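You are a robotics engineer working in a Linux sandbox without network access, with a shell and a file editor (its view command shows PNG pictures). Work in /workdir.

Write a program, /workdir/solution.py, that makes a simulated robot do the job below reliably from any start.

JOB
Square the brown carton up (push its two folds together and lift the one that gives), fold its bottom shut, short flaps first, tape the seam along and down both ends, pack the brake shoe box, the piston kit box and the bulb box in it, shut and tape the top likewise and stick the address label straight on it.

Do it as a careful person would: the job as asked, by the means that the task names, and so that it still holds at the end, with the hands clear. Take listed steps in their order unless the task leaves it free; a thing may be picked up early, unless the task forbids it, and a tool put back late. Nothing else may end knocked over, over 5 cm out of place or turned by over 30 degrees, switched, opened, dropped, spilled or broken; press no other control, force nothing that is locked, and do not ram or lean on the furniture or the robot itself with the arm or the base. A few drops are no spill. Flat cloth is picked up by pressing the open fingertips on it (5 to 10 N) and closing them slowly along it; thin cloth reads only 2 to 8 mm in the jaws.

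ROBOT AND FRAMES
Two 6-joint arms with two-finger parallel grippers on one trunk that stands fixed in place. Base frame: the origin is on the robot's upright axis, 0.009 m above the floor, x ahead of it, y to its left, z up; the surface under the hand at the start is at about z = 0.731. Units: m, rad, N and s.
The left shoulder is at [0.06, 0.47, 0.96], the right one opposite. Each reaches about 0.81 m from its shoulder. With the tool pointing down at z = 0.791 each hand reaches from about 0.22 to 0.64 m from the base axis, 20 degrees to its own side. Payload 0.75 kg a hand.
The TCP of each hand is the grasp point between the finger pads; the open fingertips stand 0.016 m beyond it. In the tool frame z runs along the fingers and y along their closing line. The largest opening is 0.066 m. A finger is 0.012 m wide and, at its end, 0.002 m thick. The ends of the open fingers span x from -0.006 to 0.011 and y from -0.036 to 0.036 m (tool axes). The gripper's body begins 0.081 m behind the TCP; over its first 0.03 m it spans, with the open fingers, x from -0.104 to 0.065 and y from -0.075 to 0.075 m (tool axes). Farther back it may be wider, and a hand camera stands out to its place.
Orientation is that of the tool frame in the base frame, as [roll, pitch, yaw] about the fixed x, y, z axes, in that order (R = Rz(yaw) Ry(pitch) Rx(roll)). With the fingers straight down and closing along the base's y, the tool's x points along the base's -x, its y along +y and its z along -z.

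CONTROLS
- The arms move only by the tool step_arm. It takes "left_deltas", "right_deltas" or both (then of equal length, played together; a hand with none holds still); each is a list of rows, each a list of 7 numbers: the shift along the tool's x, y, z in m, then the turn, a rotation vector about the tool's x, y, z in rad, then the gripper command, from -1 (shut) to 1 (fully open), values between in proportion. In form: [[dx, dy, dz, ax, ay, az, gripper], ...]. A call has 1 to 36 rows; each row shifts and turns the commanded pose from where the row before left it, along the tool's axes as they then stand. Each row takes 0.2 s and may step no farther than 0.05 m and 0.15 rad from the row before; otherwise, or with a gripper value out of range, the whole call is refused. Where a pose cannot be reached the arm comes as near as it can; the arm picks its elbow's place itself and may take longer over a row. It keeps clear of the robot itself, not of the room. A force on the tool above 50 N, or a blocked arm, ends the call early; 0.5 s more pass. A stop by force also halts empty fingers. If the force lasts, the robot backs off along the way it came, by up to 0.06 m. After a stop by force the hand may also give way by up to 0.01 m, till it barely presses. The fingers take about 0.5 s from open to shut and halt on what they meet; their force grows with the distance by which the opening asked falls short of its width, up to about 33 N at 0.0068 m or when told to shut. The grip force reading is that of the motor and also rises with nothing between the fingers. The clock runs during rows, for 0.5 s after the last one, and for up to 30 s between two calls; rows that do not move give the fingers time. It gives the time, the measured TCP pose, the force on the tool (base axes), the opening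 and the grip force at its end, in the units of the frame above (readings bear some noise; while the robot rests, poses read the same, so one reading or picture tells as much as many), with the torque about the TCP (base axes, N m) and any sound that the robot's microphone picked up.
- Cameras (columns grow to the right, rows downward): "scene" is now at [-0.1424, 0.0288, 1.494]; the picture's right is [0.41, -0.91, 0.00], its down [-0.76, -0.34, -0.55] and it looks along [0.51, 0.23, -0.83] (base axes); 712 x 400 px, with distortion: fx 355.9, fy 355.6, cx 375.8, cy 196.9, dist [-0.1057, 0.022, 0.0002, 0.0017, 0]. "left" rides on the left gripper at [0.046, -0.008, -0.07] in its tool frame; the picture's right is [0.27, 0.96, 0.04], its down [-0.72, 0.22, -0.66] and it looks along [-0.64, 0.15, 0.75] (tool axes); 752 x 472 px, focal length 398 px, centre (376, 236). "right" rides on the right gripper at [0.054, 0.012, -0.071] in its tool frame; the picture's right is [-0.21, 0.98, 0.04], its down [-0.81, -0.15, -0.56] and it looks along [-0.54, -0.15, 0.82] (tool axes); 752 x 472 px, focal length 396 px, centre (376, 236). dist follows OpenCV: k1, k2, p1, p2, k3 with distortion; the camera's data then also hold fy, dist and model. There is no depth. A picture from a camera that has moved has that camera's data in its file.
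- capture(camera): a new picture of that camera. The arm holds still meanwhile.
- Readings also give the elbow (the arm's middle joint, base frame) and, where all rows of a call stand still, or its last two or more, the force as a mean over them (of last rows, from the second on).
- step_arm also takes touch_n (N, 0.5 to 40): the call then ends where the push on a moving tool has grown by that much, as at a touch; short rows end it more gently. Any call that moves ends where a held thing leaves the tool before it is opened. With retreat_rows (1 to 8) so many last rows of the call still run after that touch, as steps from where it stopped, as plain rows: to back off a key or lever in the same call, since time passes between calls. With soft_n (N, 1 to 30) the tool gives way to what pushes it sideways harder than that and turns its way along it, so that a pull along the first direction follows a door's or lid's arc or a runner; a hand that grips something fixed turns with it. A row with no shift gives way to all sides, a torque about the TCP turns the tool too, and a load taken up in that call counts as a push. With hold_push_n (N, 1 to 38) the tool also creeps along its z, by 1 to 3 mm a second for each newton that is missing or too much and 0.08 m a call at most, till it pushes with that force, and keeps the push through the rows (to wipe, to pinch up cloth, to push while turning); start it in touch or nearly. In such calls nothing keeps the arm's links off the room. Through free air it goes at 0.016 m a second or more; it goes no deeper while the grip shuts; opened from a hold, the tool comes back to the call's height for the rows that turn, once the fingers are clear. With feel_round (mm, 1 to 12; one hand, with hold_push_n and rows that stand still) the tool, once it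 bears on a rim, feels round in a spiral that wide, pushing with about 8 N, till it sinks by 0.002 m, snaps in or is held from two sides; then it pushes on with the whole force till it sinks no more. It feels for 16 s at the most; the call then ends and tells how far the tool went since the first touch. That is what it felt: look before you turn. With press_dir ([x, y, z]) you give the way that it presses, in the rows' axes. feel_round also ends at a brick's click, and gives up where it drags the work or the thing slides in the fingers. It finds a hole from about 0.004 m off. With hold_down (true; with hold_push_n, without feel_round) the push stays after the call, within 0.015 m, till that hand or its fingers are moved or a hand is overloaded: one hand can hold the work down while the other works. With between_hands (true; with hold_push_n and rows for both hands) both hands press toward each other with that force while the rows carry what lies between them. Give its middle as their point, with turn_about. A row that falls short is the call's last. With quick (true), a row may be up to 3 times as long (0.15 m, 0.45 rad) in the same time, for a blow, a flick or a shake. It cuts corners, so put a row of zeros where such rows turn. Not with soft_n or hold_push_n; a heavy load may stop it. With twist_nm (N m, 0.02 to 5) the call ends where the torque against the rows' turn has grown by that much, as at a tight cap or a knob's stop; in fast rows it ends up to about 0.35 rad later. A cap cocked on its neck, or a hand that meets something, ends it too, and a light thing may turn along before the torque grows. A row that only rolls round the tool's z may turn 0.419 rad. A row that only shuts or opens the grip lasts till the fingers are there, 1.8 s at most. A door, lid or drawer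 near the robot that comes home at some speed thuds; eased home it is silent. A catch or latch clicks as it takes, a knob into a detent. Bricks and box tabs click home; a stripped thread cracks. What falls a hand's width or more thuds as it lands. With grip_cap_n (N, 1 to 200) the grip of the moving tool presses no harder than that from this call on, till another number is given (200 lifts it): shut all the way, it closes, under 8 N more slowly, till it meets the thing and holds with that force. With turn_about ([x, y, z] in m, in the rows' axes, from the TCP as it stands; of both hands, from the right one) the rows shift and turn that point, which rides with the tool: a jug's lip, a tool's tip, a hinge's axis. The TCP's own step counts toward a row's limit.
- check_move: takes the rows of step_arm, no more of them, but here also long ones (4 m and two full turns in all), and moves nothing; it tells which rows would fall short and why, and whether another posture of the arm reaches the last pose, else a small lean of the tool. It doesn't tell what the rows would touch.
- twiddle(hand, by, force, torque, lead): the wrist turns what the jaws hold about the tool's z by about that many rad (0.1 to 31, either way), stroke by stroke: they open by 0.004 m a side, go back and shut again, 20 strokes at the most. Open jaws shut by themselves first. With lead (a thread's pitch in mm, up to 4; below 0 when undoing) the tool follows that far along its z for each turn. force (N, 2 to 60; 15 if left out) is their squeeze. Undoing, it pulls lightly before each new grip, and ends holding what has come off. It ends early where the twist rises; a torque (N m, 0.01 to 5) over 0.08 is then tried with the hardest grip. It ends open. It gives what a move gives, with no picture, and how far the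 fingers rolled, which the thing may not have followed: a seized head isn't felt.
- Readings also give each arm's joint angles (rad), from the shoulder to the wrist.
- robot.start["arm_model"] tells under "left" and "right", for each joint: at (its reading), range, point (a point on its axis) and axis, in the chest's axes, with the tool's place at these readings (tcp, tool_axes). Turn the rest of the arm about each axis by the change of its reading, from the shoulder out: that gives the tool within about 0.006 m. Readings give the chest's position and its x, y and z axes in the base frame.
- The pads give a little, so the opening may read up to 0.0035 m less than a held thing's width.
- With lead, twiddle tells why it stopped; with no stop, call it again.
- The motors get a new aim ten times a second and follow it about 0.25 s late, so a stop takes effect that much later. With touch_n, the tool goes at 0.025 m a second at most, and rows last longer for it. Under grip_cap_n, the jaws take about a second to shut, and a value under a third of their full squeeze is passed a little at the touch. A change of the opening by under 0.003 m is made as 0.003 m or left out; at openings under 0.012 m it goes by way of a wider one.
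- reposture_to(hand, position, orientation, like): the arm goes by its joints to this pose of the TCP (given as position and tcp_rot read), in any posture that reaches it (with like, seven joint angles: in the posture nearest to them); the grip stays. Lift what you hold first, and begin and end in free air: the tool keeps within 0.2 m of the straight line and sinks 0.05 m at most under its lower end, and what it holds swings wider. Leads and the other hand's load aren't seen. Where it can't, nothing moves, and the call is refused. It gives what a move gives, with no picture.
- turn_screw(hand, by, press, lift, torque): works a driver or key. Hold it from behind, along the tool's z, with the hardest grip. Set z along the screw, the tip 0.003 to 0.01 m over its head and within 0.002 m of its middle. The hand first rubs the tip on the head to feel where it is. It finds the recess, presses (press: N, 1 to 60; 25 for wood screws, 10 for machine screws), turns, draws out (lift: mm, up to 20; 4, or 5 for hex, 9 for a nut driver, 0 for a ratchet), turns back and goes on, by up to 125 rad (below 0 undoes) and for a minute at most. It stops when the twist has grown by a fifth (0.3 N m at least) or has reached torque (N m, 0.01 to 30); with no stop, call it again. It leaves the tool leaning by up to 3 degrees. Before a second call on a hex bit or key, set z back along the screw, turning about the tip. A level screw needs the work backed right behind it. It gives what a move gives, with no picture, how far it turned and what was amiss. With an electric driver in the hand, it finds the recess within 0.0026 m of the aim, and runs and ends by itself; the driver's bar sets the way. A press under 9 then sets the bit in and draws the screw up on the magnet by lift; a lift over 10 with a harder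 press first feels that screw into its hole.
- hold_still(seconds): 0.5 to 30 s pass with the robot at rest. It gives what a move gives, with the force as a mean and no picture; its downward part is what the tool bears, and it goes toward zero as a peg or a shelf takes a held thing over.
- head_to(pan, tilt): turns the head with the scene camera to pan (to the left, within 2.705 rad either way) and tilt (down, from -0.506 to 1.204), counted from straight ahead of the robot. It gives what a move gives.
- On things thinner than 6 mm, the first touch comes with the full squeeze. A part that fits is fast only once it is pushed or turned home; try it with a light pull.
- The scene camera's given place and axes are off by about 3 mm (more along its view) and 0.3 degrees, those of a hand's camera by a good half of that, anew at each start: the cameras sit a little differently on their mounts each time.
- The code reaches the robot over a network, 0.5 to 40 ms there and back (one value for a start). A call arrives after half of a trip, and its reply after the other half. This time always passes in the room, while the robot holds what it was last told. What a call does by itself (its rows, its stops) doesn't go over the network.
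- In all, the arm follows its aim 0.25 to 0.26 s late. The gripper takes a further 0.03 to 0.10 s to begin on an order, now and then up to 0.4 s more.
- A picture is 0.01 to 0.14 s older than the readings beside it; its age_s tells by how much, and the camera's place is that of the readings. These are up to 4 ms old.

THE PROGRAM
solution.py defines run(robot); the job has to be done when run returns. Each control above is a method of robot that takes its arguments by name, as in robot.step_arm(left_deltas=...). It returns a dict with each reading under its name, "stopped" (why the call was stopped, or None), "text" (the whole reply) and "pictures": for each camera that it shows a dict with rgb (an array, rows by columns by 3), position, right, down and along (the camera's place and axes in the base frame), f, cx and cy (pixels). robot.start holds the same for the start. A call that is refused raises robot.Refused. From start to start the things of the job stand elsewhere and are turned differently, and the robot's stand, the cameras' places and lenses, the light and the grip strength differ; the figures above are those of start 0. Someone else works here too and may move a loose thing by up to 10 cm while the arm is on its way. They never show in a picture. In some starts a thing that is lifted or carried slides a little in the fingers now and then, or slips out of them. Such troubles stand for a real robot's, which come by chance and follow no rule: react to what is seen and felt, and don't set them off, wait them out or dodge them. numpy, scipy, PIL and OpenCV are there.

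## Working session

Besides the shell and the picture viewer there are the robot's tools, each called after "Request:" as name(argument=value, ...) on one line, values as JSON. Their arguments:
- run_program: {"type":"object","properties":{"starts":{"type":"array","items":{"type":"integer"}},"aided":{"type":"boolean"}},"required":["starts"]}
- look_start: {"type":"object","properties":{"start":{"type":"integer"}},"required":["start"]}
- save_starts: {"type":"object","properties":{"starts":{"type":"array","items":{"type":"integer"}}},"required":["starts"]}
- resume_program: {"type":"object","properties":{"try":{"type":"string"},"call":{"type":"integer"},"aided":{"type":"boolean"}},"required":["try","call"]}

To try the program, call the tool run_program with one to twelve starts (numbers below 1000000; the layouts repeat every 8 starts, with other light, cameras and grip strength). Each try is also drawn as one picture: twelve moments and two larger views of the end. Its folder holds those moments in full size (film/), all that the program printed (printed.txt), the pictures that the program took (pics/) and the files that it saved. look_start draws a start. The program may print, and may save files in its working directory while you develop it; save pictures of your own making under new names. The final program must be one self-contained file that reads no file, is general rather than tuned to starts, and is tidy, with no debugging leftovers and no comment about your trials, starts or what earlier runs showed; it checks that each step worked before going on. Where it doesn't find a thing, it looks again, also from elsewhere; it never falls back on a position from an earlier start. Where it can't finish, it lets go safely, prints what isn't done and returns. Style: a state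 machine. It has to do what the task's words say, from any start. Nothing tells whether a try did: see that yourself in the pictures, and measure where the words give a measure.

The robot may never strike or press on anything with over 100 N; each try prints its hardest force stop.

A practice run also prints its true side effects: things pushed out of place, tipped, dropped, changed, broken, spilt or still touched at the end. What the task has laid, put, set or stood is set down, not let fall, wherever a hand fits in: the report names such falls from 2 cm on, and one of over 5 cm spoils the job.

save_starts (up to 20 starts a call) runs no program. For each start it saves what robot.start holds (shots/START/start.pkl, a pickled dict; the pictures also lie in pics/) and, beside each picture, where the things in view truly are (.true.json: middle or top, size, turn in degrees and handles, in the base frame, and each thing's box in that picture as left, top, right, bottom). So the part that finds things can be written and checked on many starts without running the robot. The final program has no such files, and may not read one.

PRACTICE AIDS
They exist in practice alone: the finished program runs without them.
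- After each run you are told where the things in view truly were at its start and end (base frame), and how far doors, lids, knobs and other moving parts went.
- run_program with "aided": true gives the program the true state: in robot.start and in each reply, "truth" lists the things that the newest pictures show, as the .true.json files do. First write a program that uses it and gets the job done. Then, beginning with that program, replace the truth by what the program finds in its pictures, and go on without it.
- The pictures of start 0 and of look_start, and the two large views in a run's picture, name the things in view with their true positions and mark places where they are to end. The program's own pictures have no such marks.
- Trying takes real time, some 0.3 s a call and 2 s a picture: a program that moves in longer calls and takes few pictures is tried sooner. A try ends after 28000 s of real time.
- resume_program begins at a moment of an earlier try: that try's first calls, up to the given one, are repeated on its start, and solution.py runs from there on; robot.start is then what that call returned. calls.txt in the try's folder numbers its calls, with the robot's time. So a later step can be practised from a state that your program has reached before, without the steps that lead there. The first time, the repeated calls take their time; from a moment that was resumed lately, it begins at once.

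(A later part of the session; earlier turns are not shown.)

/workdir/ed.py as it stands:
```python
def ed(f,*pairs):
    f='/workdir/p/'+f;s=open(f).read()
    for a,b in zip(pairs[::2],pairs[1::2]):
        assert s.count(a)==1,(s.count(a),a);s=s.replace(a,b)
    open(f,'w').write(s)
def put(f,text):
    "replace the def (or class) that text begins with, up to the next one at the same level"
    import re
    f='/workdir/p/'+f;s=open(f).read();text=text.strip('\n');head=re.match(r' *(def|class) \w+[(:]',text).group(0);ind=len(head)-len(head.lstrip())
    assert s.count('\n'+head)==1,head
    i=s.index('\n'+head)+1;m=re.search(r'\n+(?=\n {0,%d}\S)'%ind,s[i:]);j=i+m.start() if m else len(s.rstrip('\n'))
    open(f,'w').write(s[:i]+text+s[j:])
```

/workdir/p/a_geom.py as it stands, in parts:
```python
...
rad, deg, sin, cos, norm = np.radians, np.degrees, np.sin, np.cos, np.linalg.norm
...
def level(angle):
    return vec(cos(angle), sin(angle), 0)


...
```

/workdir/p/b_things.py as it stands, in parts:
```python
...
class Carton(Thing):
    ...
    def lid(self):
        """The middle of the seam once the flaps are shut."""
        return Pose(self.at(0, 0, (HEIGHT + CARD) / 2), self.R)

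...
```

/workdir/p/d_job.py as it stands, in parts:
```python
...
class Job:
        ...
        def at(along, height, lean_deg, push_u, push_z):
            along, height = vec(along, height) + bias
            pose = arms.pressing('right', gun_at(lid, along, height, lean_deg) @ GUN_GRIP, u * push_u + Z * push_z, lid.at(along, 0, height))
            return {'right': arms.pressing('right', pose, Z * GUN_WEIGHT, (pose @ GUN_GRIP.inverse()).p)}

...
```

```bash
cd /workdir && cat p/a_geom.py
```

```text
"""Erects, packs, tapes and labels a carton with two arms. Units: m, rad, N; names ending in _deg hold degrees."""
from collections import Counter
from contextlib import suppress
from dataclasses import dataclass, replace
from functools import cache

import cv2
import numpy as np
from scipy.ndimage import gaussian_filter1d, map_coordinates, maximum_filter1d
from scipy.optimize import minimize
from scipy.spatial import ConvexHull
from scipy.spatial.transform import Rotation

# ---------------------------------------------------------------- geometry

rad, deg, sin, cos, norm = np.radians, np.degrees, np.sin, np.cos, np.linalg.norm
X, Y, Z = np.eye(3)


def vec(*values):
    return np.array(values, float)


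def unit(v):
    return v / norm(v)


def turn(axis, angle):
    x, y, z = axis
    k = np.array([[0, -z, y], [z, 0, -x], [-y, x, 0]])
    return np.eye(3) + sin(angle) * k + (1 - cos(angle)) * k @ k


def from_rotvec(v):
    angle = norm(v)
    return turn(v / angle, angle) if angle > 1e-12 else np.eye(3)


def to_rotvec(R):
    return Rotation.from_matrix(R).as_rotvec()


def wrap(angle, period=2 * np.pi):
    return (angle + period / 2) % period - period / 2


def heading(v):
    return np.arctan2(v[1], v[0])


def level(angle):
    return vec(cos(angle), sin(angle), 0)


def axes(z, x):
    """Tool axes with the fingers along z and the camera on the side of x."""
    z = unit(z)
    x = unit(x - z * (x @ z))
    return np.column_stack([x, np.cross(z, x), z])


def dipped(direction, dip_deg):
    """A level direction, tipped downward."""
    return direction * cos(rad(dip_deg)) - Z * sin(rad(dip_deg))


def mix(a, b, s):
    return [x + (y - x) * s for x, y in zip(a, b)]


@dataclass
class Pose:
    """A frame in the base frame; for a hand, gap is the opening of its jaws (None leaves them)."""
    p: np.ndarray
    R: np.ndarray
    gap: float = None

    def at(self, x, y, z):
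        return self.p + self.R @ vec(x, y, z)

    def __matmul__(self, local):
        return replace(local, p=self.at(*local.p), R=self.R @ local.R)

    def inverse(self):
        return Pose(-self.R.T @ self.p, self.R.T)

    def moved(self, shift):
        return replace(self, p=self.p + shift)

    def back(self, distance):
        return self.moved(-self.R[:, 2] * distance)

    def toward(self, other, s):
        return Pose(self.p + (other.p - self.p) * s, self.R @ from_rotvec(to_rotvec(self.R.T @ other.R) * s), other.gap)


def nudge(change, pivot=np.zeros(3)):
    """A shift by change[:3] and a turn about a pivot by change[3:]."""
    R = from_rotvec(change[3:])
    return Pose(change[:3] + pivot - R @ pivot, R)


def fingertips(point, R, gap=None, x=0.004, y=0.0):
    """The hand pose that puts the spot (x, y) of the fingers' end plane on a point."""
    return Pose(point - R @ vec(x, y, 0.016), R, gap)


class Trouble(Exception):
    """A step did not work."""


def require(condition, trouble):
    if not condition:
        raise Trouble(trouble)


# ---------------------------------------------------------------- arms

HANDS = ('left', 'right')
SIDE = {'left': -1.0, 'right': 1.0}
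SHOULDER = {'left': vec(0.06, 0.47, 0.96), 'right': vec(0.06, -0.47, 0.96)}
UPPER_ARM, FOREARM, HAND, ELBOW_CRANK = 0.30586, 0.3, 0.19974, 0.196
JOINT_LOW = vec(-3.054, -1.815, 0.035, -3.054, -1.8326, -3.054)
JOINT_HIGH = vec(3.054, 1.2217, 3.1067, 3.054, 2.199, 3.054)
JOINT_FRICTION = vec(0.0023, 0.0155, 0.0078, 0.0017, 0.0035, 0.0038)
JOINT_SAG = vec(0, 0.047, 0.021, 0.1, 0.12, 0)
JOINT_STIFFNESS = vec(160, 280, 330, 40, 160, 20)
WIDE = 0.066


def forward(hand, q):
    s = SIDE[hand]
    base = turn(Z, s * q[0])
    forearm = base @ turn(Y, q[1] + q[2])
    R = forearm @ turn(Z, s * q[3]) @ turn(Y, q[4]) @ turn(Z, s * q[5])
    upper = base @ vec(sin(q[1] + ELBOW_CRANK), 0, cos(q[1] + ELBOW_CRANK))
    return Pose(SHOULDER[hand] + upper * UPPER_ARM + forearm[:, 2] * FOREARM + R[:, 2] * HAND, R)


def joint_torques(hand, q, lever, force):
    """The torques that exert a force at a point given in the tool's axes."""
    point = forward(hand, q).at(*lever)
    return np.array([force @ (forward(hand, q + step).at(*lever) - point) for step in np.eye(6) * 1e-5]) / 1e-5


def spare_reach(hand, pose):
    return UPPER_ARM + FOREARM - norm(pose.at(0, 0, -HAND) - SHOULDER[hand])


def postures(hand, pose):
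    """The two sets of joint angles that reach a pose: wrist bent one way or the other."""
    require(spare_reach(hand, pose) > 0, f'the {hand} hand cannot reach that far')
    s, wrist = SIDE[hand], pose.at(0, 0, -HAND) - SHOULDER[hand]
    bend = np.arccos((wrist @ wrist - UPPER_ARM ** 2 - FOREARM ** 2) / (2 * UPPER_ARM * FOREARM))
    lift = np.arctan2(norm(wrist[:2]), wrist[2]) - np.arctan2(FOREARM * sin(bend), UPPER_ARM + FOREARM * cos(bend))
    M = (turn(Z, heading(wrist)) @ turn(Y, lift + bend)).T @ pose.R
    arm = [s * heading(wrist), lift - ELBOW_CRANK, bend + ELBOW_CRANK]
    a, b, c = s * heading(M[:, 2]), np.arccos(np.clip(M[2, 2], -1, 1)), s * np.arctan2(M[2, 1], -M[2, 0])
    return vec(*arm, a, b, c), vec(*arm, wrap(a + np.pi), -b, wrap(c + np.pi))


def joint_room(q):
    return np.min(np.minimum(q - JOINT_LOW, JOINT_HIGH - q))


def joint_path(hand, q, poses):
    path = []
    for pose in poses:
        q = q + min((wrap(option - q) for option in postures(hand, pose)), key=lambda change: np.abs(change).sum())
        path.append(q)


def best_posture(hand, poses):
    """Joint angles at the first pose from which the others are followed farthest from the joints' ends."""
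    poses = poses[:1] + [a.toward(b, s / 6) for a, b in zip(poses, poses[1:]) for s in range(1, 7)]

    def merit(q):
        return min(joint_room(joint_path(hand, q, poses)), 0.5) - 0.05 * abs(q[3])
    return max(postures(hand, poses[0]), key=merit)


class Arms:
    """Moves both arms, allowing for friction, sag, the offsets of the joints' readings and how each arm sits on the trunk."""

    def __init__(self, robot):
        self.robot = robot
        self.reply = robot.start
        self.offset, self.lead = ({hand: np.zeros(6) for hand in HANDS} for _ in range(2))
        self.seat = {hand: nudge(np.zeros(6)) for hand in HANDS}
        self.aim = {hand: self.joints(hand) for hand in HANDS}
        self.sent = {hand: forward(hand, self.reading(hand)) for hand in HANDS}
        self.gap = {hand: WIDE for hand in HANDS}
        self.heard = ''

    def reading(self, hand):
        return np.delete(self.reply[hand + '_joint angles'], 2)

    def joints(self, hand):
        return self.reading(hand) + self.offset[hand]

    def pose(self, hand):
        return self.seat[hand] @ forward(hand, self.joints(hand))

    def goal(self, hand):
        return self.seat[hand] @ forward(hand, self.aim[hand])

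    def path(self, hand, poses):
        return joint_path(hand, self.aim[hand], [self.seat[hand].inverse() @ pose for pose in poses])

    def solids(self, hand):
        return [solid(self.seat[hand], 0, 1, part) for part in arm_solids(hand, self.joints(hand), self.width(hand))]

    def lag(self, hand):
        """How far the hand stays behind its goal, as when it presses on something."""
        return self.goal(hand).p - self.pose(hand).p

    def width(self, hand):
        return self.reply[hand + '_gripper_width']

    def pressing(self, hand, pose, force, point=None):
        """The goal at which the soft arm, stopped at that pose, presses with that force at a point."""
        q = self.path(hand, [pose])[0]
        lever = vec(0.004, 0, 0.016) if point is None else pose.R.T @ (point - pose.p)
        return replace(self.seat[hand] @ forward(hand, q + joint_torques(hand, q, lever, force) / JOINT_STIFFNESS), gap=pose.gap)

    def command(self, hand):
        """The joint readings to ask for so that the arm comes to rest on its aim."""
        sag = JOINT_SAG * joint_torques(hand, self.aim[hand], (0, 0, -0.14), Z)
        return np.clip(self.aim[hand] - self.offset[hand] + self.lead[hand] + sag, JOINT_LOW + 0.02, JOINT_HIGH - 0.02)

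    def reposture(self, hand, q):
        """Goes to joint angles by the robot's own planner, which also sets the commanded pose outright."""
        self.aim[hand], self.lead[hand] = q, np.zeros(6)
        asked = self.command(hand)
        pose = self.sent[hand] = forward(hand, asked)
        self.reply = self.robot.reposture_to(hand=hand, position=pose.p.tolist(), like=np.insert(asked, 2, 0).tolist(),
                                             orientation=Rotation.from_matrix(pose.R).as_euler('xyz').tolist())

    def take_up(self, hand):
        """Takes up the command where the arm stands."""
        try:
            self.reposture(hand, self.joints(hand))
        except self.robot.Refused:
            self.sent[hand] = forward(hand, self.reading(hand))

    def follow(self, paths, gaps=None, **options):
        """Plays joint paths of equal length."""
        rows = {hand: [] for hand in paths}
        for i in range(min(map(len, paths.values()))):
            goals, pieces = {}, 1
            for hand, path in paths.items():
                pull = self.lead[hand] + (path[i] - self.aim[hand]) * JOINT_FRICTION / 0.001
                self.lead[hand], self.aim[hand] = np.clip(pull, -JOINT_FRICTION, JOINT_FRICTION), path[i]
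                if gaps and gaps[hand][i] is not None:
                    self.gap[hand] = gaps[hand][i]
                a, b = self.sent[hand], forward(hand, self.command(hand))
                pieces = max(pieces, 1 + int(max(norm(b.p - a.p) / 0.045, norm(to_rotvec(a.R.T @ b.R)) / 0.14)))
                goals[hand] = b
            for hand, goal in goals.items():
                for left in range(pieces, 0, -1):
                    a, b = self.sent[hand], self.sent[hand].toward(goal, 1 / left)
                    row = [*a.R.T @ (b.p - a.p), *to_rotvec(a.R.T @ b.R), min(1, 2 * self.gap[hand] / WIDE - 1)]
                    rows[hand].append([float(value) for value in row])
                    self.sent[hand] = b
        count = min(map(len, rows.values()))
        for part in np.array_split(np.arange(count), -(-count // 36)):
            deltas = {hand + '_deltas': [rows[hand][i] for i in part] for hand in rows}
            self.reply = self.robot.step_arm(**deltas, **options)
            self.heard += ''.join(line for line in self.reply['text'].split('\n') if line.startswith('heard'))
            stopped = self.reply['stopped']
            if stopped or 'out of reach' in self.reply['text']:
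                for hand in rows:
                    self.take_up(hand)
                require(not stopped, stopped)
                return

    def swing(self, **targets):
        """Moves through free air by the joints. A target is joint angles, a pose, or a list of the poses to come."""
        ends, count = {}, 1
        for hand, target in targets.items():
            target = [target] if isinstance(target, Pose) else target
            if isinstance(target, list):
                self.gap[hand] = self.gap[hand] if target[0].gap is None else target[0].gap
                target = best_posture(hand, [self.seat[hand].inverse() @ pose for pose in target])
            start = self.aim[hand]
            if start[4] * target[4] < 0:
                before, after = sorted(np.clip((vec(-0.2, 0.2) - start[4]) / (target[4] - start[4]), 0, 1))
                self.swing(**{hand: start + (target - start) * before})
                self.reposture(hand, start + (target - start) * after)
            change = np.abs(target - self.aim[hand]) / vec(0.07, 0.08, 0.1, 0.13, 0.13, 0.13)
            ends[hand], count = target, max(count, 1 + int(change.max()))
        shares = [*np.arange(1, count + 1) / (count + 0.3), 1, 1]
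        self.follow({hand: [self.aim[hand] + (end - self.aim[hand]) * s for s in shares] for hand, end in ends.items()})

    def sweep(self, poses_at, count, rest=1, **options):
        """Follows poses_at(s), a pose for each moving hand, as s goes from 0 to 1."""
        steps = [poses_at(min(1, i / count)) for i in range(1, count + rest + 1)]
        poses = {hand: [step[hand] for step in steps] for hand in steps[0]}
        self.follow({hand: self.path(hand, poses[hand]) for hand in poses},
                    {hand: [pose.gap for pose in poses[hand]] for hand in poses}, **options)

    def line(self, step=0.02, left=None, right=None, **options):
        ends = {hand: (self.goal(hand), pose) for hand, pose in zip(HANDS, (left, right)) if pose}
        count = 1 + int(max(max(norm(b.p - a.p) / step, norm(to_rotvec(a.R.T @ b.R)) / 0.08) for a, b in ends.values()))
        self.sweep(lambda s: {hand: a.toward(b, s) for hand, (a, b) in ends.items()}, count, **options)

    def jaws(self, hand, gap, force=200):
        self.follow({hand: [self.aim[hand]] * 4}, {hand: [gap] * 4}, grip_cap_n=force)
        return self.width(hand)

    def withdraw(self, hand, back, clear):
        """Draws a hand back along its fingers and up toward a clear height, as far as it reaches."""
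        start = self.pose(hand).back(back)
        for share in (0, 0.5, 1):
            pose = start.moved(Z * share * max(0, clear - start.p[2]))
            if room(hand, pose, []) > 0:
                self.line(0.012, **{hand: pose})
```

```bash
cd /workdir && cat p/b_things.py p/c_eyes.py
```

```text
# ---------------------------------------------------------------- the things, as sets of convex solids

LENGTH, WIDTH, HEIGHT, CARD, FLAP = 0.22, 0.15, 0.101, 0.004, 0.0755
NEAR, RIGHT, FAR, LEFT = range(4)
LYING, STANDING, UPRIGHT = WIDTH / 2 + CARD, HEIGHT / 2 + FLAP, (HEIGHT + CARD) / 2

GUN_GRIP = Pose(vec(-0.041, -0.017, 0.009), np.diag([1.0, -1, -1]))
GUN_ROLLER, ROLLER_RADIUS, GUN_THICKNESS, GUN_WEIGHT = vec(0.141, -0.05, 0), 0.0125, 0.058, 3.5

LABEL_LENGTH, LABEL_WIDTH, FEEDER_HEIGHT = 0.114, 0.076, 0.0755

BROWN, ORANGE, WHITE = vec(1, 0, -1), vec(0.5, -0.2, -0.3), vec(0.1, 0.1, 0.1)
BLUE, RED, YELLOW = vec(-0.6, 0, 0.6), vec(0.6, -0.9, 0.3), vec(0, 0.6, -0.6)
BOXES = {'brake shoe box': (BLUE, vec(0.115, 0.055, 0.042)), 'piston kit box': (RED, vec(0.075, 0.055, 0.045)),
         'bulb box': (YELLOW, vec(0.075, 0.038, 0.038))}

CUBE = np.array([(x, y, z) for x in (-0.5, 0.5) for y in (-0.5, 0.5) for z in (-0.5, 0.5)])
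HANDLE = np.vstack([CUBE * (vec(0.1205, 0.0148, 0.026) + axis * 0.007) for axis in (X, Y, Z)])
DECK = vec(-0.13, 0, 0.54) + CUBE * (0.6, 1.2, 0.6)
DRUM = np.array([level(angle) / 2 + Z * z for angle in np.arange(24) * np.pi / 12 for z in (-0.5, 0.5)])
FINGER = np.array([(x, y, z) for z, xs, thickness in ((16, (-4, 11), 2), (-30, (-17, 24), 20), (-52, (-25, 30), 24), (-79, (-17, 24), 24))
                   for x in xs for y in (0, thickness)]) / 1000
MOTOR = np.array([(x, y, z) for x, z in ((-100, -98), (-117, -126), (-74, -146), (-38, -140), (-38, -120)) for y in (-25, 25)]) / 1000


def solid(frame, middle, size, form=CUBE):
    return frame.p + (middle + form * size) @ frame.R.T


def hand_solids(pose, gap):
    fingers = [solid(pose, Y * side * gap / 2, (1, side, 1), FINGER) for side in (-1, 1)]
    return fingers + [solid(pose, (0.004, 0, -0.092), (0.041, 0.15, 0.025)), solid(pose, (0.045, 0, -0.084), (0.041, 0.042, 0.022)),
                      solid(pose, 0, 1, MOTOR), solid(pose, (-0.005, 0, -0.165), (0.066, 0.06, 0.14))]


@cache
def hand_points(gap):
    """Spots along the edges of a hand, in its own axes."""
    faces = np.vstack([part[ConvexHull(part).simplices] for part in hand_solids(Pose(np.zeros(3), np.eye(3)), gap)])
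    return np.unique(np.linspace(faces, np.roll(faces, 1, 1), 9).reshape(-1, 3).round(4), axis=0)


def arm_solids(hand, q, gap):
    base = turn(Z, SIDE[hand] * q[0])
    upper = Pose(SHOULDER[hand], base @ turn(Y, q[1] + ELBOW_CRANK))
    lower = Pose(upper.at(0, 0, UPPER_ARM), base @ turn(Y, q[1] + q[2]))
    return hand_solids(forward(hand, q), gap) + [solid(link, Z * 0.14, (0.07, 0.08, 0.36)) for link in (lower, upper)]


def distance(points, block):
    """How near the points come to a solid made from CUBE; below zero if one is inside."""
    edges = block[[4, 2, 1]] - block[0]
    lengths = norm(edges, axis=1)
    beyond = np.abs((points - block.mean(0)) @ edges.T) / lengths - lengths / 2
    return np.min(norm(np.maximum(beyond, 0), axis=1) + np.minimum(beyond.max(1), 0))


def room(hand, pose, blocks):
    """The least of a hand pose's margins: to the end of its reach, to its joints' ends and to the blocks."""
    reach = spare_reach(hand, pose) - 0.008
    if reach <= 0:
        return reach
    points = solid(pose, 0, 1, hand_points(round(pose.gap or 0, 3)))
    return min(reach, max(map(joint_room, postures(hand, pose))) / 6, *(distance(points, block) for block in (DECK, *blocks)))


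def roomiest(hand, poses, blocks, enough=0.008):
    """The first of the poses that has enough room, or else the one with the most."""
    return max(poses, key=lambda pose: min(room(hand, pose, blocks), enough))


@dataclass
class Thing:
    p: np.ndarray
    R: np.ndarray
    shape: np.ndarray = 0.0
    name: str = ''
    at = Pose.at
    surround, print_size, likeness, turn_deg = 13, 0, 0.55, 45
    spread = (0.02, 0.02, 0, 0.2)

    def varied(self, change):
        """The thing shifted by change[:3], turned by change[3] and reshaped by the rest."""
        return replace(self, p=self.p + change[:3], R=turn(Z, change[3]) @ self.R, shape=self.shape + change[4:] if len(change) > 4 else self.shape)

    def blocks(self):
        """The room that the hands keep out of."""
        return self.solids()


@dataclass
class Carton(Thing):
    """p is the tube's middle; R has x along the long walls and z toward the end that is worked on.

    shape holds the angle between the walls, those of the four flaps at that end and that of the other end's near flap."""
    name: str = 'carton'
    colour = BROWN
    spread = (0.02, 0.02, 0, 0.2, 0.1, 0.15, 0.15, 0.15, 0.15, 0.04)

    def wall(self, side):
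        """The middle of a wall, with x along it and y inward."""
        along = (X, level(self.shape[0]), -X, -level(self.shape[0]))
        R = self.R @ turn(Z, heading(along[side]))
        return Pose(self.p + self.R @ along[side - 1] * (WIDTH, LENGTH)[side % 2] / 2 - R[:, 1] * CARD / 2, R)

    def flap(self, side, angle, end=1):
        """The middle of a flap's crease, with z along the flap as it stands at that angle."""
        wall = self.wall(side)
        return Pose(wall.at(0, 0, end * (HEIGHT / 2 - CARD * (side % 2))), wall.R @ turn(X, -end * angle))

    def varied(self, change):
        """As the angle between the walls changes, the near wall stays where it is."""
        moved, reshaped = super().varied(change[:4]), super().varied(change)
        return replace(reshaped, p=reshaped.p + moved.wall(NEAR).p - reshaped.wall(NEAR).p)

    def flap_deg(self, side):
        return deg(self.shape[1 + side])

    def folded(self, *flaps_deg):
        return replace(self, shape=vec(self.shape[0], *rad(flaps_deg), self.shape[5]))

    def sprung_back(self):
        return self.folded(*np.minimum(deg(self.shape[1:5]), (48, 88, 0.55 * self.flap_deg(FAR) if self.flap_deg(FAR) > 60 else 50, 88)))

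    def lid(self):
        """The middle of the seam once the flaps are shut."""
        return Pose(self.at(0, 0, (HEIGHT + CARD) / 2), self.R)

    def solids(self):
        panels = []
        for side, length in enumerate((LENGTH, WIDTH) * 2):
            panels.append(solid(self.wall(side), 0, (length, CARD, HEIGHT - 2 * CARD * (side % 2))))
            for end, angle in ((1, self.shape[1 + side]), (-1, self.shape[5] if side == NEAR else np.pi / 2 * (self.shape[5] > 1))):
                panels.append(solid(self.flap(side, angle, end), Z * end * FLAP / 2, (length - 0.0063, CARD, FLAP)))
        return panels

    def blocks(self):
        corners = (np.vstack(self.solids()) - self.p) @ self.R
        return [solid(self, (corners.max(0) + corners.min(0)) / 2, np.ptp(corners, axis=0))]


class Box(Thing):
    """p is the middle of its foot; shape is its size over the usual one."""
    surround, likeness, turn_deg = 7, 0.72, 90
    spread = (0.01, 0.01, 0, 0.2, 0.04)

    @property
    def colour(self):
        return BOXES[self.name][0]

    @property
    def size(self):
        return BOXES[self.name][1] * self.shape

    def solids(self):
        return [solid(self, Z * self.size[2] / 2, self.size)]

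    def patches(self, eye):
        """How much colour its parts add: its top and its front bear white letters and a white band."""
        parts = [(1, (0, 0, 0.5), (1, 1, 1)), (-1, (0, -0.2, 1), (1, 0.38, 0)), (-0.3, (0, 0.23, 1), (0.88, 0.26, 0))]
        if (eye - self.p) @ self.R[:, 1] < -self.size[1] / 2:
            parts += [(-1, (0, -0.5, 0.3), (1, 0, 0.38)), (-0.3, (0, -0.5, 0.73), (0.88, 0, 0.26))]
        return [(shade, solid(self, 0.98 * self.size * middle, 0.98 * self.size * size)) for shade, middle, size in parts]


@dataclass
class Gun(Thing):
    """Lies on its side, with x from the handle toward the roller."""
    name: str = 'tape gun'
    colour, likeness, turn_deg = ORANGE, 0.65, 180

    def solids(self):
        return [solid(self, (-0.088, -0.017, 0), 1, HANDLE), solid(self, (0.036, 0.0105, 0.001), (0.107, 0.107, 0.048), DRUM)]

    def blocks(self):
        parts = (-0.088, -0.017, 0.13, 0.022), (0.036, 0.01, 0.106, 0.07), (0.036, 0.01, 0.07, 0.106), (0.11, -0.03, 0.085, 0.065)
        return [solid(self, (x, y, 0), (length, width, GUN_THICKNESS)) for x, y, length, width in parts]


@dataclass
class Label(Thing):
    """x runs along it, away from the end that hangs over the feeder."""
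    name: str = 'label'
    colour, surround, print_size = WHITE, 61, 0.008

    def solids(self):
        return [solid(self, 0, (LABEL_LENGTH, LABEL_WIDTH, 0))]

    def blocks(self):
        parts = (0.0265, 0.118, 0.12), (0, LABEL_LENGTH, LABEL_WIDTH)
        return [solid(self, (x, 0, -FEEDER_HEIGHT / 2), (length, width, FEEDER_HEIGHT)) for x, length, width in parts]


# ---------------------------------------------------------------- eyes

CAMERAS = ('left', 'right', 'scene')
OFFSET_SPREAD = vec(0.008, 0.007, 0.005, 0.04, 0.04, 0.04)
SEAT_SPREAD = vec(0.004, 0.004, 0.001, 0.006, 0.006, 0.001)
MOUNT_SPREAD = np.outer([0.5, 0.5, 1.3], [0.002, 0.002, 0.004, 0.004, 0.004, 0.004])


class View:
    """A picture and the place that it was taken from."""

    def __init__(self, name, picture, arms, mount_error):
        self.name, self.tints = name, {}
        self.rgb = cv2.GaussianBlur(np.asarray(picture['rgb'], np.float32), (0, 0), 0.6)
        self.lens = np.array([[picture['f'], 0, picture['cx'] - 0.5], [0, picture.get('fy', picture['f']), picture['cy'] - 0.5], [0, 0, 1]])
        self.distortion = vec(*picture.get('dist', [0] * 5))
        self.given = Pose(vec(*picture['position']), np.column_stack([picture[axis] for axis in ('right', 'down', 'along')]))
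        self.reading = arms.reading(name) if name in HANDS else None
        self.place(arms, mount_error)
        self.blind = np.zeros(self.rgb.shape[:2], np.uint8)
        for hand in HANDS:
            self.ignore(arms.solids(hand)[:2 if hand == name else None], 17 if name in HANDS else 5)

    def place(self, arms, mount_error):
        name, self.camera = self.name, self.given @ nudge(mount_error)
        if name in HANDS:
            self.camera = arms.seat[name] @ forward(name, self.reading + arms.offset[name]) @ forward(name, self.reading).inverse() @ self.camera

    def project(self, points):
        x, y, z = ((points - self.camera.p) @ self.camera.R).T
        x, y = x / np.maximum(z, 0.002), y / np.maximum(z, 0.002)
        k1, k2, p1, p2, k3 = self.distortion
        r = np.minimum(x * x + y * y, 2.0)
        gain = 1 + r * (k1 + r * (k2 + r * k3)) + 2 * (p1 * y + p2 * x)
        return np.stack([x * gain + p2 * r, y * gain + p1 * r], -1) * self.lens.diagonal()[:2] + self.lens[:2, 2]

    def on_level(self, pixel, z):
        flat = cv2.undistortPoints(vec(*pixel).reshape(1, 1, 2), self.lens, self.distortion).ravel()
        ray = self.camera.R @ vec(*flat, 1)
        return self.camera.p + ray * (z - self.camera.p[2]) / ray[2]

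    def cover(self, solids):
        mask = np.zeros_like(self.blind)
        for corners in solids:
            if np.max((corners - self.camera.p) @ self.camera.R[:, 2]) > 0:
                cv2.fillConvexPoly(mask, cv2.convexHull(np.int32(self.project(corners).clip(-2e4, 2e4).round())), 1)
        return mask

    def ignore(self, solids, margin=5):
        self.blind |= cv2.dilate(self.cover(solids), np.ones((margin, margin)))

    def tint(self, thing):
        """How much of a thing's colour each pixel has, measured against the light around it, with its print filled in."""
        if thing.name not in self.tints:
            tint = np.float32(self.rgb @ thing.colour) / (cv2.blur(self.rgb.sum(2), (thing.surround, thing.surround)) + 30)
            span = 1 + 2 * int(thing.print_size * self.lens[0, 0] / norm(thing.p - self.camera.p) / 2)
            self.tints[thing.name] = cv2.morphologyEx(tint, cv2.MORPH_CLOSE, cv2.getStructuringElement(cv2.MORPH_ELLIPSE, (span, span)))
        return self.tints[thing.name]

    def outline(self, solids):
        """Spots on the solids' outline, as weights of their corners, with the outward normals in the picture."""
        corners = np.vstack(solids)
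        weights, normals, hulls = [np.zeros((0, len(corners)))], [np.zeros((0, 2))], []
        for own in np.split(np.eye(len(corners)), np.cumsum([len(part) for part in solids])[:-1]):
            if np.min((own @ corners - self.camera.p) @ self.camera.R[:, 2]) < 0.01:
                continue
            own = own[cv2.convexHull(np.float32(self.project(own @ corners)), returnPoints=False).ravel()]
            pixels, sides = self.project(own @ corners), []
            for a, b, start, step in zip(own, np.roll(own, -1, 0), pixels, np.roll(pixels, -1, 0) - pixels):
                normal, count = vec(step[1], -step[0]) / (norm(step) + 1e-9), min(30, round(norm(step) / 3))
                sides.append([*normal, normal @ start])
                weights.append(a + np.outer(np.arange(0.5, count) / max(count, 1), b - a))
                normals.append(np.tile(normal, (count, 1)))
            hulls.append(np.array(sides))
        weights, normals = np.vstack(weights), np.vstack(normals)
        pixels = self.project(weights @ corners)
        free = sample(self.blind, pixels, order=0, cval=1) == 0
        for sides in hulls:
            for out in (0.4, 2.5):
                free &= np.max((pixels + normals * out) @ sides[:, :2].T - sides[:, 2], axis=1) > 0
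        return weights[free], normals[free]

    def edges(self, thing, reach):
        """Pairs spots on a thing's outline with the pixels within reach at which its colour ends."""
        solids = thing.solids()
        weights, normals = self.outline(solids)
        pixels, steps = self.project(weights @ np.vstack(solids)), np.arange(-reach - 3, reach + 3.1, 0.5)
        lines = pixels[:, None] + normals[:, None] * steps[:, None]
        drop = -gaussian_filter1d(sample(self.tint(thing), lines, order=1, mode='nearest'), 2, order=1, mode='nearest')
        hidden = maximum_filter1d(sample(self.blind, lines, order=0, cval=1), 9) > 0
        peak = (drop >= maximum_filter1d(drop, 3)) & (drop > 0.005) & ~hidden & (np.abs(steps) <= reach)
        merit = peak * (np.minimum(drop, 0.016) + 0.2 * drop) * (1 - 0.4 * (steps / reach) ** 2)
        rows = np.flatnonzero(peak.any(1))
        best = merit[rows].argmax(1)
        before, top, after = (drop[rows, best + i] for i in (-1, 0, 1))
        out = steps[best] + 0.25 * (before - after) / (before - 2 * top + after - 1e-9)
        return Edges(self, weights[rows], normals[rows], pixels[rows] + normals[rows] * out[:, None], len(pixels))


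@dataclass
class Edges:
    view: View
    weights: np.ndarray
    normals: np.ndarray
    pixels: np.ndarray
    sought: int

    def misfit(self, corners):
        return np.sum((self.view.project(self.weights @ corners) - self.pixels) * self.normals, axis=1)


def sample(image, pixels, **options):
    return map_coordinates(image, [pixels[..., 1], pixels[..., 0]], **options)


def solve(misfit, x, scale):
    """Figures of unit spread that leave the least misfit, where strays well beyond scale count for little."""
    start = misfit(x)
    slope = np.column_stack([misfit(x + step) - start for step in np.eye(len(x)) * 1e-3]) * 1e3
    step = np.zeros(len(x))
    for _ in range(12):
        weighted = slope.T / (scale ** 2 + (start + slope @ step) ** 2)
        step = -np.linalg.solve(weighted @ slope + np.eye(len(x)), weighted @ start + x)
    return x + step


def search(view, thing, turns_deg, radius):
    """The thing moved to where, within a radius, its shape stands out best in its colour."""
    seen = np.float32(1 - view.blind)
    tint = np.clip(view.tint(thing), 0, 0.16) * seen
    zone = cv2.erode(view.cover([solid(Pose(thing.p, np.eye(3)), 0, (2 * radius, 2 * radius, 0), DRUM)]), None)
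    best, found = -np.inf, thing
    for angle in rad(turns_deg):
        turned = thing.varied(vec(0, 0, 0, angle))
        inside = view.cover(turned.solids())
        whole = cv2.dilate(inside, np.ones((11, 11)))
        x, y, width, height = cv2.boundingRect(whole)
        if not width:
            continue
        means = []
        for part, unseen in ((inside, 0), (whole - inside, 0.08)):
            kernel = np.float32(part[y:y + height, x:x + width]) / part.sum()
            total, share = (cv2.filter2D(image, -1, kernel, borderType=cv2.BORDER_CONSTANT) for image in (tint, seen))
            means.append((total + unseen * 0.2 * (1 - share)) / (0.2 + 0.8 * share))
        contrast = np.where(zone, means[0] - means[1], -np.inf)
        row, column = np.unravel_index(contrast.argmax(), contrast.shape)
        if contrast[row, column] > best:
            shift = vec(column - x - width // 2, row - y - height // 2)
            best, found = contrast[row, column], replace(turned, p=view.on_level(view.project(thing.p) + shift, thing.p[2]))
    return found


def refine(view, thing, *more_views):
    """Fits a thing's outline to pictures, and gives the share of the outline that is found there."""
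    if isinstance(thing, Box):
        return match(view, thing)
    basis = np.diag(thing.spread)[np.nonzero(thing.spread)]
    x = np.zeros(len(basis))

    def misfit(values):
        corners = np.vstack(thing.varied(values @ basis).solids())
        return np.concatenate([edges.misfit(corners) for edges in found])

    for close, distant in ((20, 8), (14, 6), (8, 4), (4, 2.5), (2.5, 2.5)):
        found = [each.edges(thing.varied(x @ basis), close if each.name in HANDS else distant) for each in (view, *more_views)]
        x = solve(misfit, x, (close if view.name in HANDS else distant) / 4)
    return thing.varied(x @ basis), np.sum(np.abs(misfit(x)) < 1.25) / max(20, sum(edges.sought for edges in found))


def match(view, box):
    """Fits a box's print to a picture, either way round, and gives how well the two agree."""
    stride = 3 if view.name in HANDS else 1
    window = view.cover([solid(box, Z * 0.02, box.size + (0.06, 0.06, 0))]) > view.blind
    pixels = np.argwhere(window[::stride, ::stride])[:, ::-1] * stride
    if len(pixels) < 200:
        return box, 0.0
    tint = sample(cv2.blur(view.tint(box), (stride, stride)), pixels, order=0)
    tint = np.maximum(tint, np.median(tint))

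    def placed(values):
        return replace(box, shape=1.0).varied(np.insert(values, 2, 0) * box.spread)

    def unlikeness(values):
        picture = np.zeros(len(pixels))
        for shade, corners in placed(values).patches(view.camera.p):
            sides = ConvexHull(view.project(corners), qhull_options='QJ').equations
            picture += shade * np.clip(0.5 - np.max(sides[:, :2] @ pixels.T + sides[:, 2:], axis=0) / (2 + stride), 0, 1)
        picture -= picture.mean()
        return 0.001 * values[3] ** 2 - picture @ tint / (norm(picture) * norm(tint - tint.mean()) + 1e-9)

    starts = [vec(0, 0, angle / box.spread[3], 0) + np.eye(5, 4) - 0.2 for angle in (0, np.pi)]
    best = min((minimize(unlikeness, start[0], method='Nelder-Mead', options={'initial_simplex': start, 'xatol': 0.02}) for start in starts), key=lambda fit: fit.fun)
    return placed(best.x), -best.fun


def locate(view, thing):
    """Seeks a thing on the part of the table around the place where it is thought to be."""
    thing = search(view, thing, range(-thing.turn_deg, thing.turn_deg + 1, 15), 0.29)
    return refine(view, search(view, thing, range(-9, 10, 3), 0.04))


def table_edge(view, middle):
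    """A frame on the table's front edge with x inward: the line across which the top's colour ends."""
    def colours(points):
        pixels = view.project(points.reshape(-1, 3))
        return np.stack([sample(plane, pixels, order=1) for plane in view.rgb.transpose(2, 0, 1)], -1), sample(view.blind, pixels, order=0) == 0

    rgb, seen = colours(middle + np.mgrid[-0.05:0.1:0.01, -0.35:0.35:0.01, 0:1].T)
    top = np.median(rgb[seen], axis=0)
    strip = np.mgrid[-0.0225:0.025:0.005, -0.35:0.3:0.02, 0:1].T.reshape(-1, 3)

    def contrast(frame):
        rgb, seen = colours(solid(frame, 0, 1, strip))
        return np.sum(np.sign(strip[:, 0]) * seen * (np.exp(-(norm(rgb / top - 1, axis=1) / 0.4) ** 2) - 0.5))
    return max((Pose(middle - X * away, turn(Z, angle)) for away in np.arange(0.06, 0.24, 0.005) for angle in rad(range(-30, 31, 2))), key=contrast)


def tape_runs(view, start, end, across):
    """Whether a line is taped all along: the tape is much less blue than the card beside it."""
    points = np.linspace(start, end, 2 + int(norm(end - start) / 0.006))[:, None] + np.linspace(-0.05, 0.05, 21)[:, None] * across
    pixels = view.project(points.reshape(-1, 3))
    red, blue = (sample(view.rgb[..., plane], pixels, order=1).reshape(-1, 21) for plane in (0, 2))
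    paleness = blue / (red + 1)
    share = np.median(paleness[:, 8:13], axis=1) / np.median(paleness[:, np.r_[:3, -3:0]])
    log('  tape', I_(share * 100))  #D
    return np.all(share < 0.85)


class Eyes:
    def __init__(self, robot, arms):
        self.robot, self.arms = robot, arms
        self.mount_error = {camera: np.zeros(6) for camera in CAMERAS}

    def view(self, camera='scene'):
        self.arms.reply = {**self.arms.reply, **self.robot.capture(camera=camera)}
        return View(camera, self.arms.reply['pictures'][camera], self.arms, self.mount_error[camera])

    def face(self, point=None, attempt=0):
        """Turns the head to a point, or straight ahead."""
        self.arms.reply = self.robot.head_to(pan=0.0 if point is None else float(heading(point)), tilt=(0.95, 0.85, 1.05)[attempt % 3])

    def find_carton(self, view):
        carton = Carton(vec(0.42, -0.08, 0.745), np.column_stack([-Y, Z, -X]), rad([2, 0, 0, 0, 0, 0]))
        found, share = locate(view, carton)
        return found.varied(vec(0, 0, 0, 0, *carton.shape - found.shape))

    def follow(self, *guesses, camera='scene', masks=()):
        """The guess that fits best, as it stands now; what is not where it was is sought, also with the head turned."""
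        thing = guesses[0]
        for attempt in range(3 if camera == 'scene' else 1):
            if attempt:
                self.face(thing.p, attempt)
            view = self.view(camera)
            view.ignore(masks, 3)
            fits = [refine(view, guess) for guess in guesses]
            if max(share for found, share in fits) < 0.85:
                fits += [locate(view, guess) for guess in guesses]
            found, share = max(fits, key=lambda fit: fit[1])
            seen(thing, found, share)  #D
            if attempt:
                self.face()
            if share > thing.likeness:
                return found
        raise Trouble(f'the {thing.name} is not to be seen as it should stand')

    def confirm(self, thing, camera='scene'):
        """Makes sure, just before a touch, that nobody has moved the thing, and gives it as seen now."""
        found, share = refine(self.view(camera), thing)
        seen(thing, found, share, 'confirm')  #D
        require(share > 0.8 * thing.likeness and norm(found.p - thing.p) < 0.01, f'the {thing.name} has moved')
        return found

    def find_rest(self, carton):
        """The table's front edge, the gun, the label and the boxes; each is masked once it is found."""
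        middle, masks, things = vec(*carton.p[:2], carton.wall(NEAR).p[2] - CARD / 2), carton.solids(), []
        for guess in (Gun(middle + vec(0.03, -0.35, GUN_THICKNESS / 2), np.eye(3)),
                      *[Box(middle + vec(0.05, 0.3, 0), np.eye(3), 1.0, name) for name in BOXES],
                      Label(middle + vec(0.2, 0.33, FEEDER_HEIGHT), np.eye(3))):
            things.append(self.follow(guess, masks=masks))
            masks += things[-1].blocks()
        return table_edge(self.view(), middle), things[0], things[-1], things[1:-1]

    def shows(self, box):
        """Whether a box's colour is seen where its top should be."""
        view = self.view()
        top = view.cover([solid(box, Z * box.size[2], box.size * (1, 1, 0))]) > 0
        log('  shows', np.percentile(view.tint(box)[top], [50, 80, 90]).round(3))  #D
        return np.percentile(view.tint(box)[top], 90) > 0.1

    def calibrate(self, views, carton):
        """Finds the errors of the arms and cameras and the flat carton's place that explain all the views."""
        arms, found = self.arms, []
        asked = {hand: arms.aim[hand] - arms.offset[hand] for hand in HANDS}
        spread = np.r_[OFFSET_SPREAD, OFFSET_SPREAD, SEAT_SPREAD, SEAT_SPREAD, MOUNT_SPREAD.ravel(), 0.02, 0.02, 0.015, 0.05]

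        def assume(values):
            errors = (values * spread)[:-4].reshape(-1, 6)
            arms.offset, self.mount_error = dict(zip(HANDS, errors)), dict(zip(CAMERAS, errors[4:]))
            arms.seat = {hand: nudge(error, SHOULDER[hand]) for hand, error in zip(HANDS, errors[2:])}
            for view in views:
                view.place(arms, self.mount_error[view.name])
            return carton.varied((values * spread)[-4:])

        def misfits(values):
            corners = np.vstack(assume(values).solids())
            return [edges.misfit(corners) for edges in found]

        x = np.zeros(len(spread))
        for reach in (50, 30, 16, 8, 4, 2):
            moved = assume(x)
            found = [view.edges(moved, reach if view.name in HANDS else min(reach, 8)) for view in views]
            x = solve(lambda values: np.concatenate(misfits(values)), x, reach / 3)
        shares = [np.sum(np.abs(misfit) < 1.5) / max(20, edges.sought) for misfit, edges in zip(misfits(x), found)]
        arms.aim = {hand: asked[hand] + arms.offset[hand] for hand in HANDS}
        return assume(x), shares
```

```bash
cd /workdir && PYTHONPATH=. python3 -c "
from ed import *
ed('d_job.py','away = lid.R @ level(rad(112))','away = lid.R @ level(rad(124))','lid.at(-0.092, 0.058, up)','lid.at(-0.097, 0.058, up)')
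" && ./mk2 -t 2 && OPENBLAS_NUM_THREADS=1 timeout 550 python3 t/dry3.py 2>&1 | tail -60
```

```text
  fold_short^: l.q4 9@18
  hold_flaps^: r.cam-l.rail 0@17, r.rail-l.motor 6@20
  tape^: r.GUN-l.arm 3@45
L3 t=892 views 20 (400,-55,-72) (397,-53,-86) (350,-40,-100) (415,-40,-63)
  square: r.reach 4@53
  fold_short: l.q4 7@18
  hold_flaps: r.cam-l.rail -0@17, r.f-l.f 8@17, r.rail-l.motor 8@20
  tape: r.GUN-l.arm 7@45
  place_box^: l.BOX-flap 8@12, l.cam-flap 1@18, l.rail-flap 3@14, l.cam-wall 1@14, l.motor-flap 0@14, l.wrist-flap 7@14
  pick_box^: l.f-feeder 5@19
  shift^: r.q2 9@33, r.q5 7@34
  hold_flaps^: r.cam-l.rail 0@17, r.rail-l.motor 6@20
  tape^: r.q2 3@47, r.rail-deck 8@48
L4 t=904 views 16 (380,-100,-72) (380,-80,-86) (300,-60,-90) (415,-85,-66)
  square: r.f-gun -3@35, r.cam-gun 4@39, l.cam-bra 3@50
  fold_short: l.q4 6@18
  hold_flaps: r.cam-l.rail -0@17, r.f-l.f 8@17, r.rail-l.motor 8@20
  tip_over: r.q5 9@20
  place_box^: l.BOX-flap 8@12, l.cam-flap 1@12, l.rail-flap 3@14, l.cam-wall 1@14, l.motor-flap -1@14, l.wrist-flap 3@14
  pick_box^: l.q2 7@19, l.reach 7@19
  shift^: r.q6 1@23
  fold_short^: l.q4 9@18
  hold_flaps^: r.cam-l.rail 0@17, r.rail-l.motor 6@20
  tape^: r.GUN-l.arm 2@45
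L5 t=930 views 18 (390,-85,-72) (380,-80,-86) (367,-40,-90) (415,-85,-66)
  square: l.f-pis 6@35, l.q2 9@46, l.rail-pis 8@48
  fold_short: l.q4 6@18
  hold_flaps: r.cam-l.rail -0@17, r.f-l.f 8@17, r.rail-l.motor 8@20
  tape: r.GUN-l.arm 7@45
  set_upright: l.cam-pis 4@31
  place_box^: l.BOX-flap 8@12, l.cam-flap 1@12, l.rail-flap 3@14, l.cam-wall 1@14, l.motor-flap -1@14, l.wrist-flap 3@14
  pick_box^: l.f-table 3@19, l.f-feeder 8@19, l.q2 9@19
  fold_short^: l.q4 9@18
  hold_flaps^: r.cam-l.rail 0@17, r.rail-l.motor 6@20
  tape^: r.GUN-l.arm 2@45
L6 t=887 views 16 (410,-85,-72) (380,-107,-86) (333,-40,-80) (415,-85,-66)
  square: l.reach 2@33, l.q2 -0@46, r.cam-gun 4@40, l.cam-bra 2@50, l.cam-bul 1@50
  stand: l.q2 8@24, r.q6 9@23
  fold_short: l.q4 6@18
  hold_flaps: r.cam-l.rail -0@17, r.f-l.f 8@17, r.rail-l.motor 8@20
  tape: r.GUN-l.arm -1@45
  tip_over: r.q5 10@20
  place_box^: l.BOX-flap 8@12, l.cam-flap 1@14, l.rail-flap 3@18, l.cam-wall 1@14, l.motor-flap 1@14, l.wrist-flap 7@14
  pick_box^: l.rail-flap -1@16, l.q2 4@19, l.f-table 4@19, l.f-feeder 8@19, l.arm-flap 4@19
  fold_short^: l.q4 9@18
  hold_flaps^: r.cam-l.rail 0@17, r.rail-l.motor 6@20
  tape^: r.GUN-l.arm 3@45
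L7 t=878 views 16 (410,-100,-69) (380,-80,-86) (300,-80,-90) (415,-85,-66)
  square: l.reach 7@33, l.q2 0@46, r.f-gun 8@39, l.cam-pis 9@50
  stand: l.q2 9@24, r.q6 10@23
  fold_short: l.q4 6@18
  hold_flaps: r.cam-l.rail -0@17, r.f-l.f 8@17, r.rail-l.motor 8@20
  tip_over: r.q5 6@20, r.rail-gun 9@24
  set_upright: l.cam-bra 5@33
  pick_box^: l.f-table 3@19, l.f-pis 9@19, l.f-feeder 10@19
  place_box^: l.BOX-flap 8@12, l.cam-flap 1@12, l.rail-flap 3@18, l.q2 7@14, l.cam-wall 1@14, l.wrist-flap 3@14, l.motor-flap -1@14
  shift^: r.q5 7@34
  fold_short^: l.q4 9@18
  hold_flaps^: r.cam-l.rail 0@17, r.rail-l.motor 6@20
  tape^: r.GUN-l.arm 3@45
```

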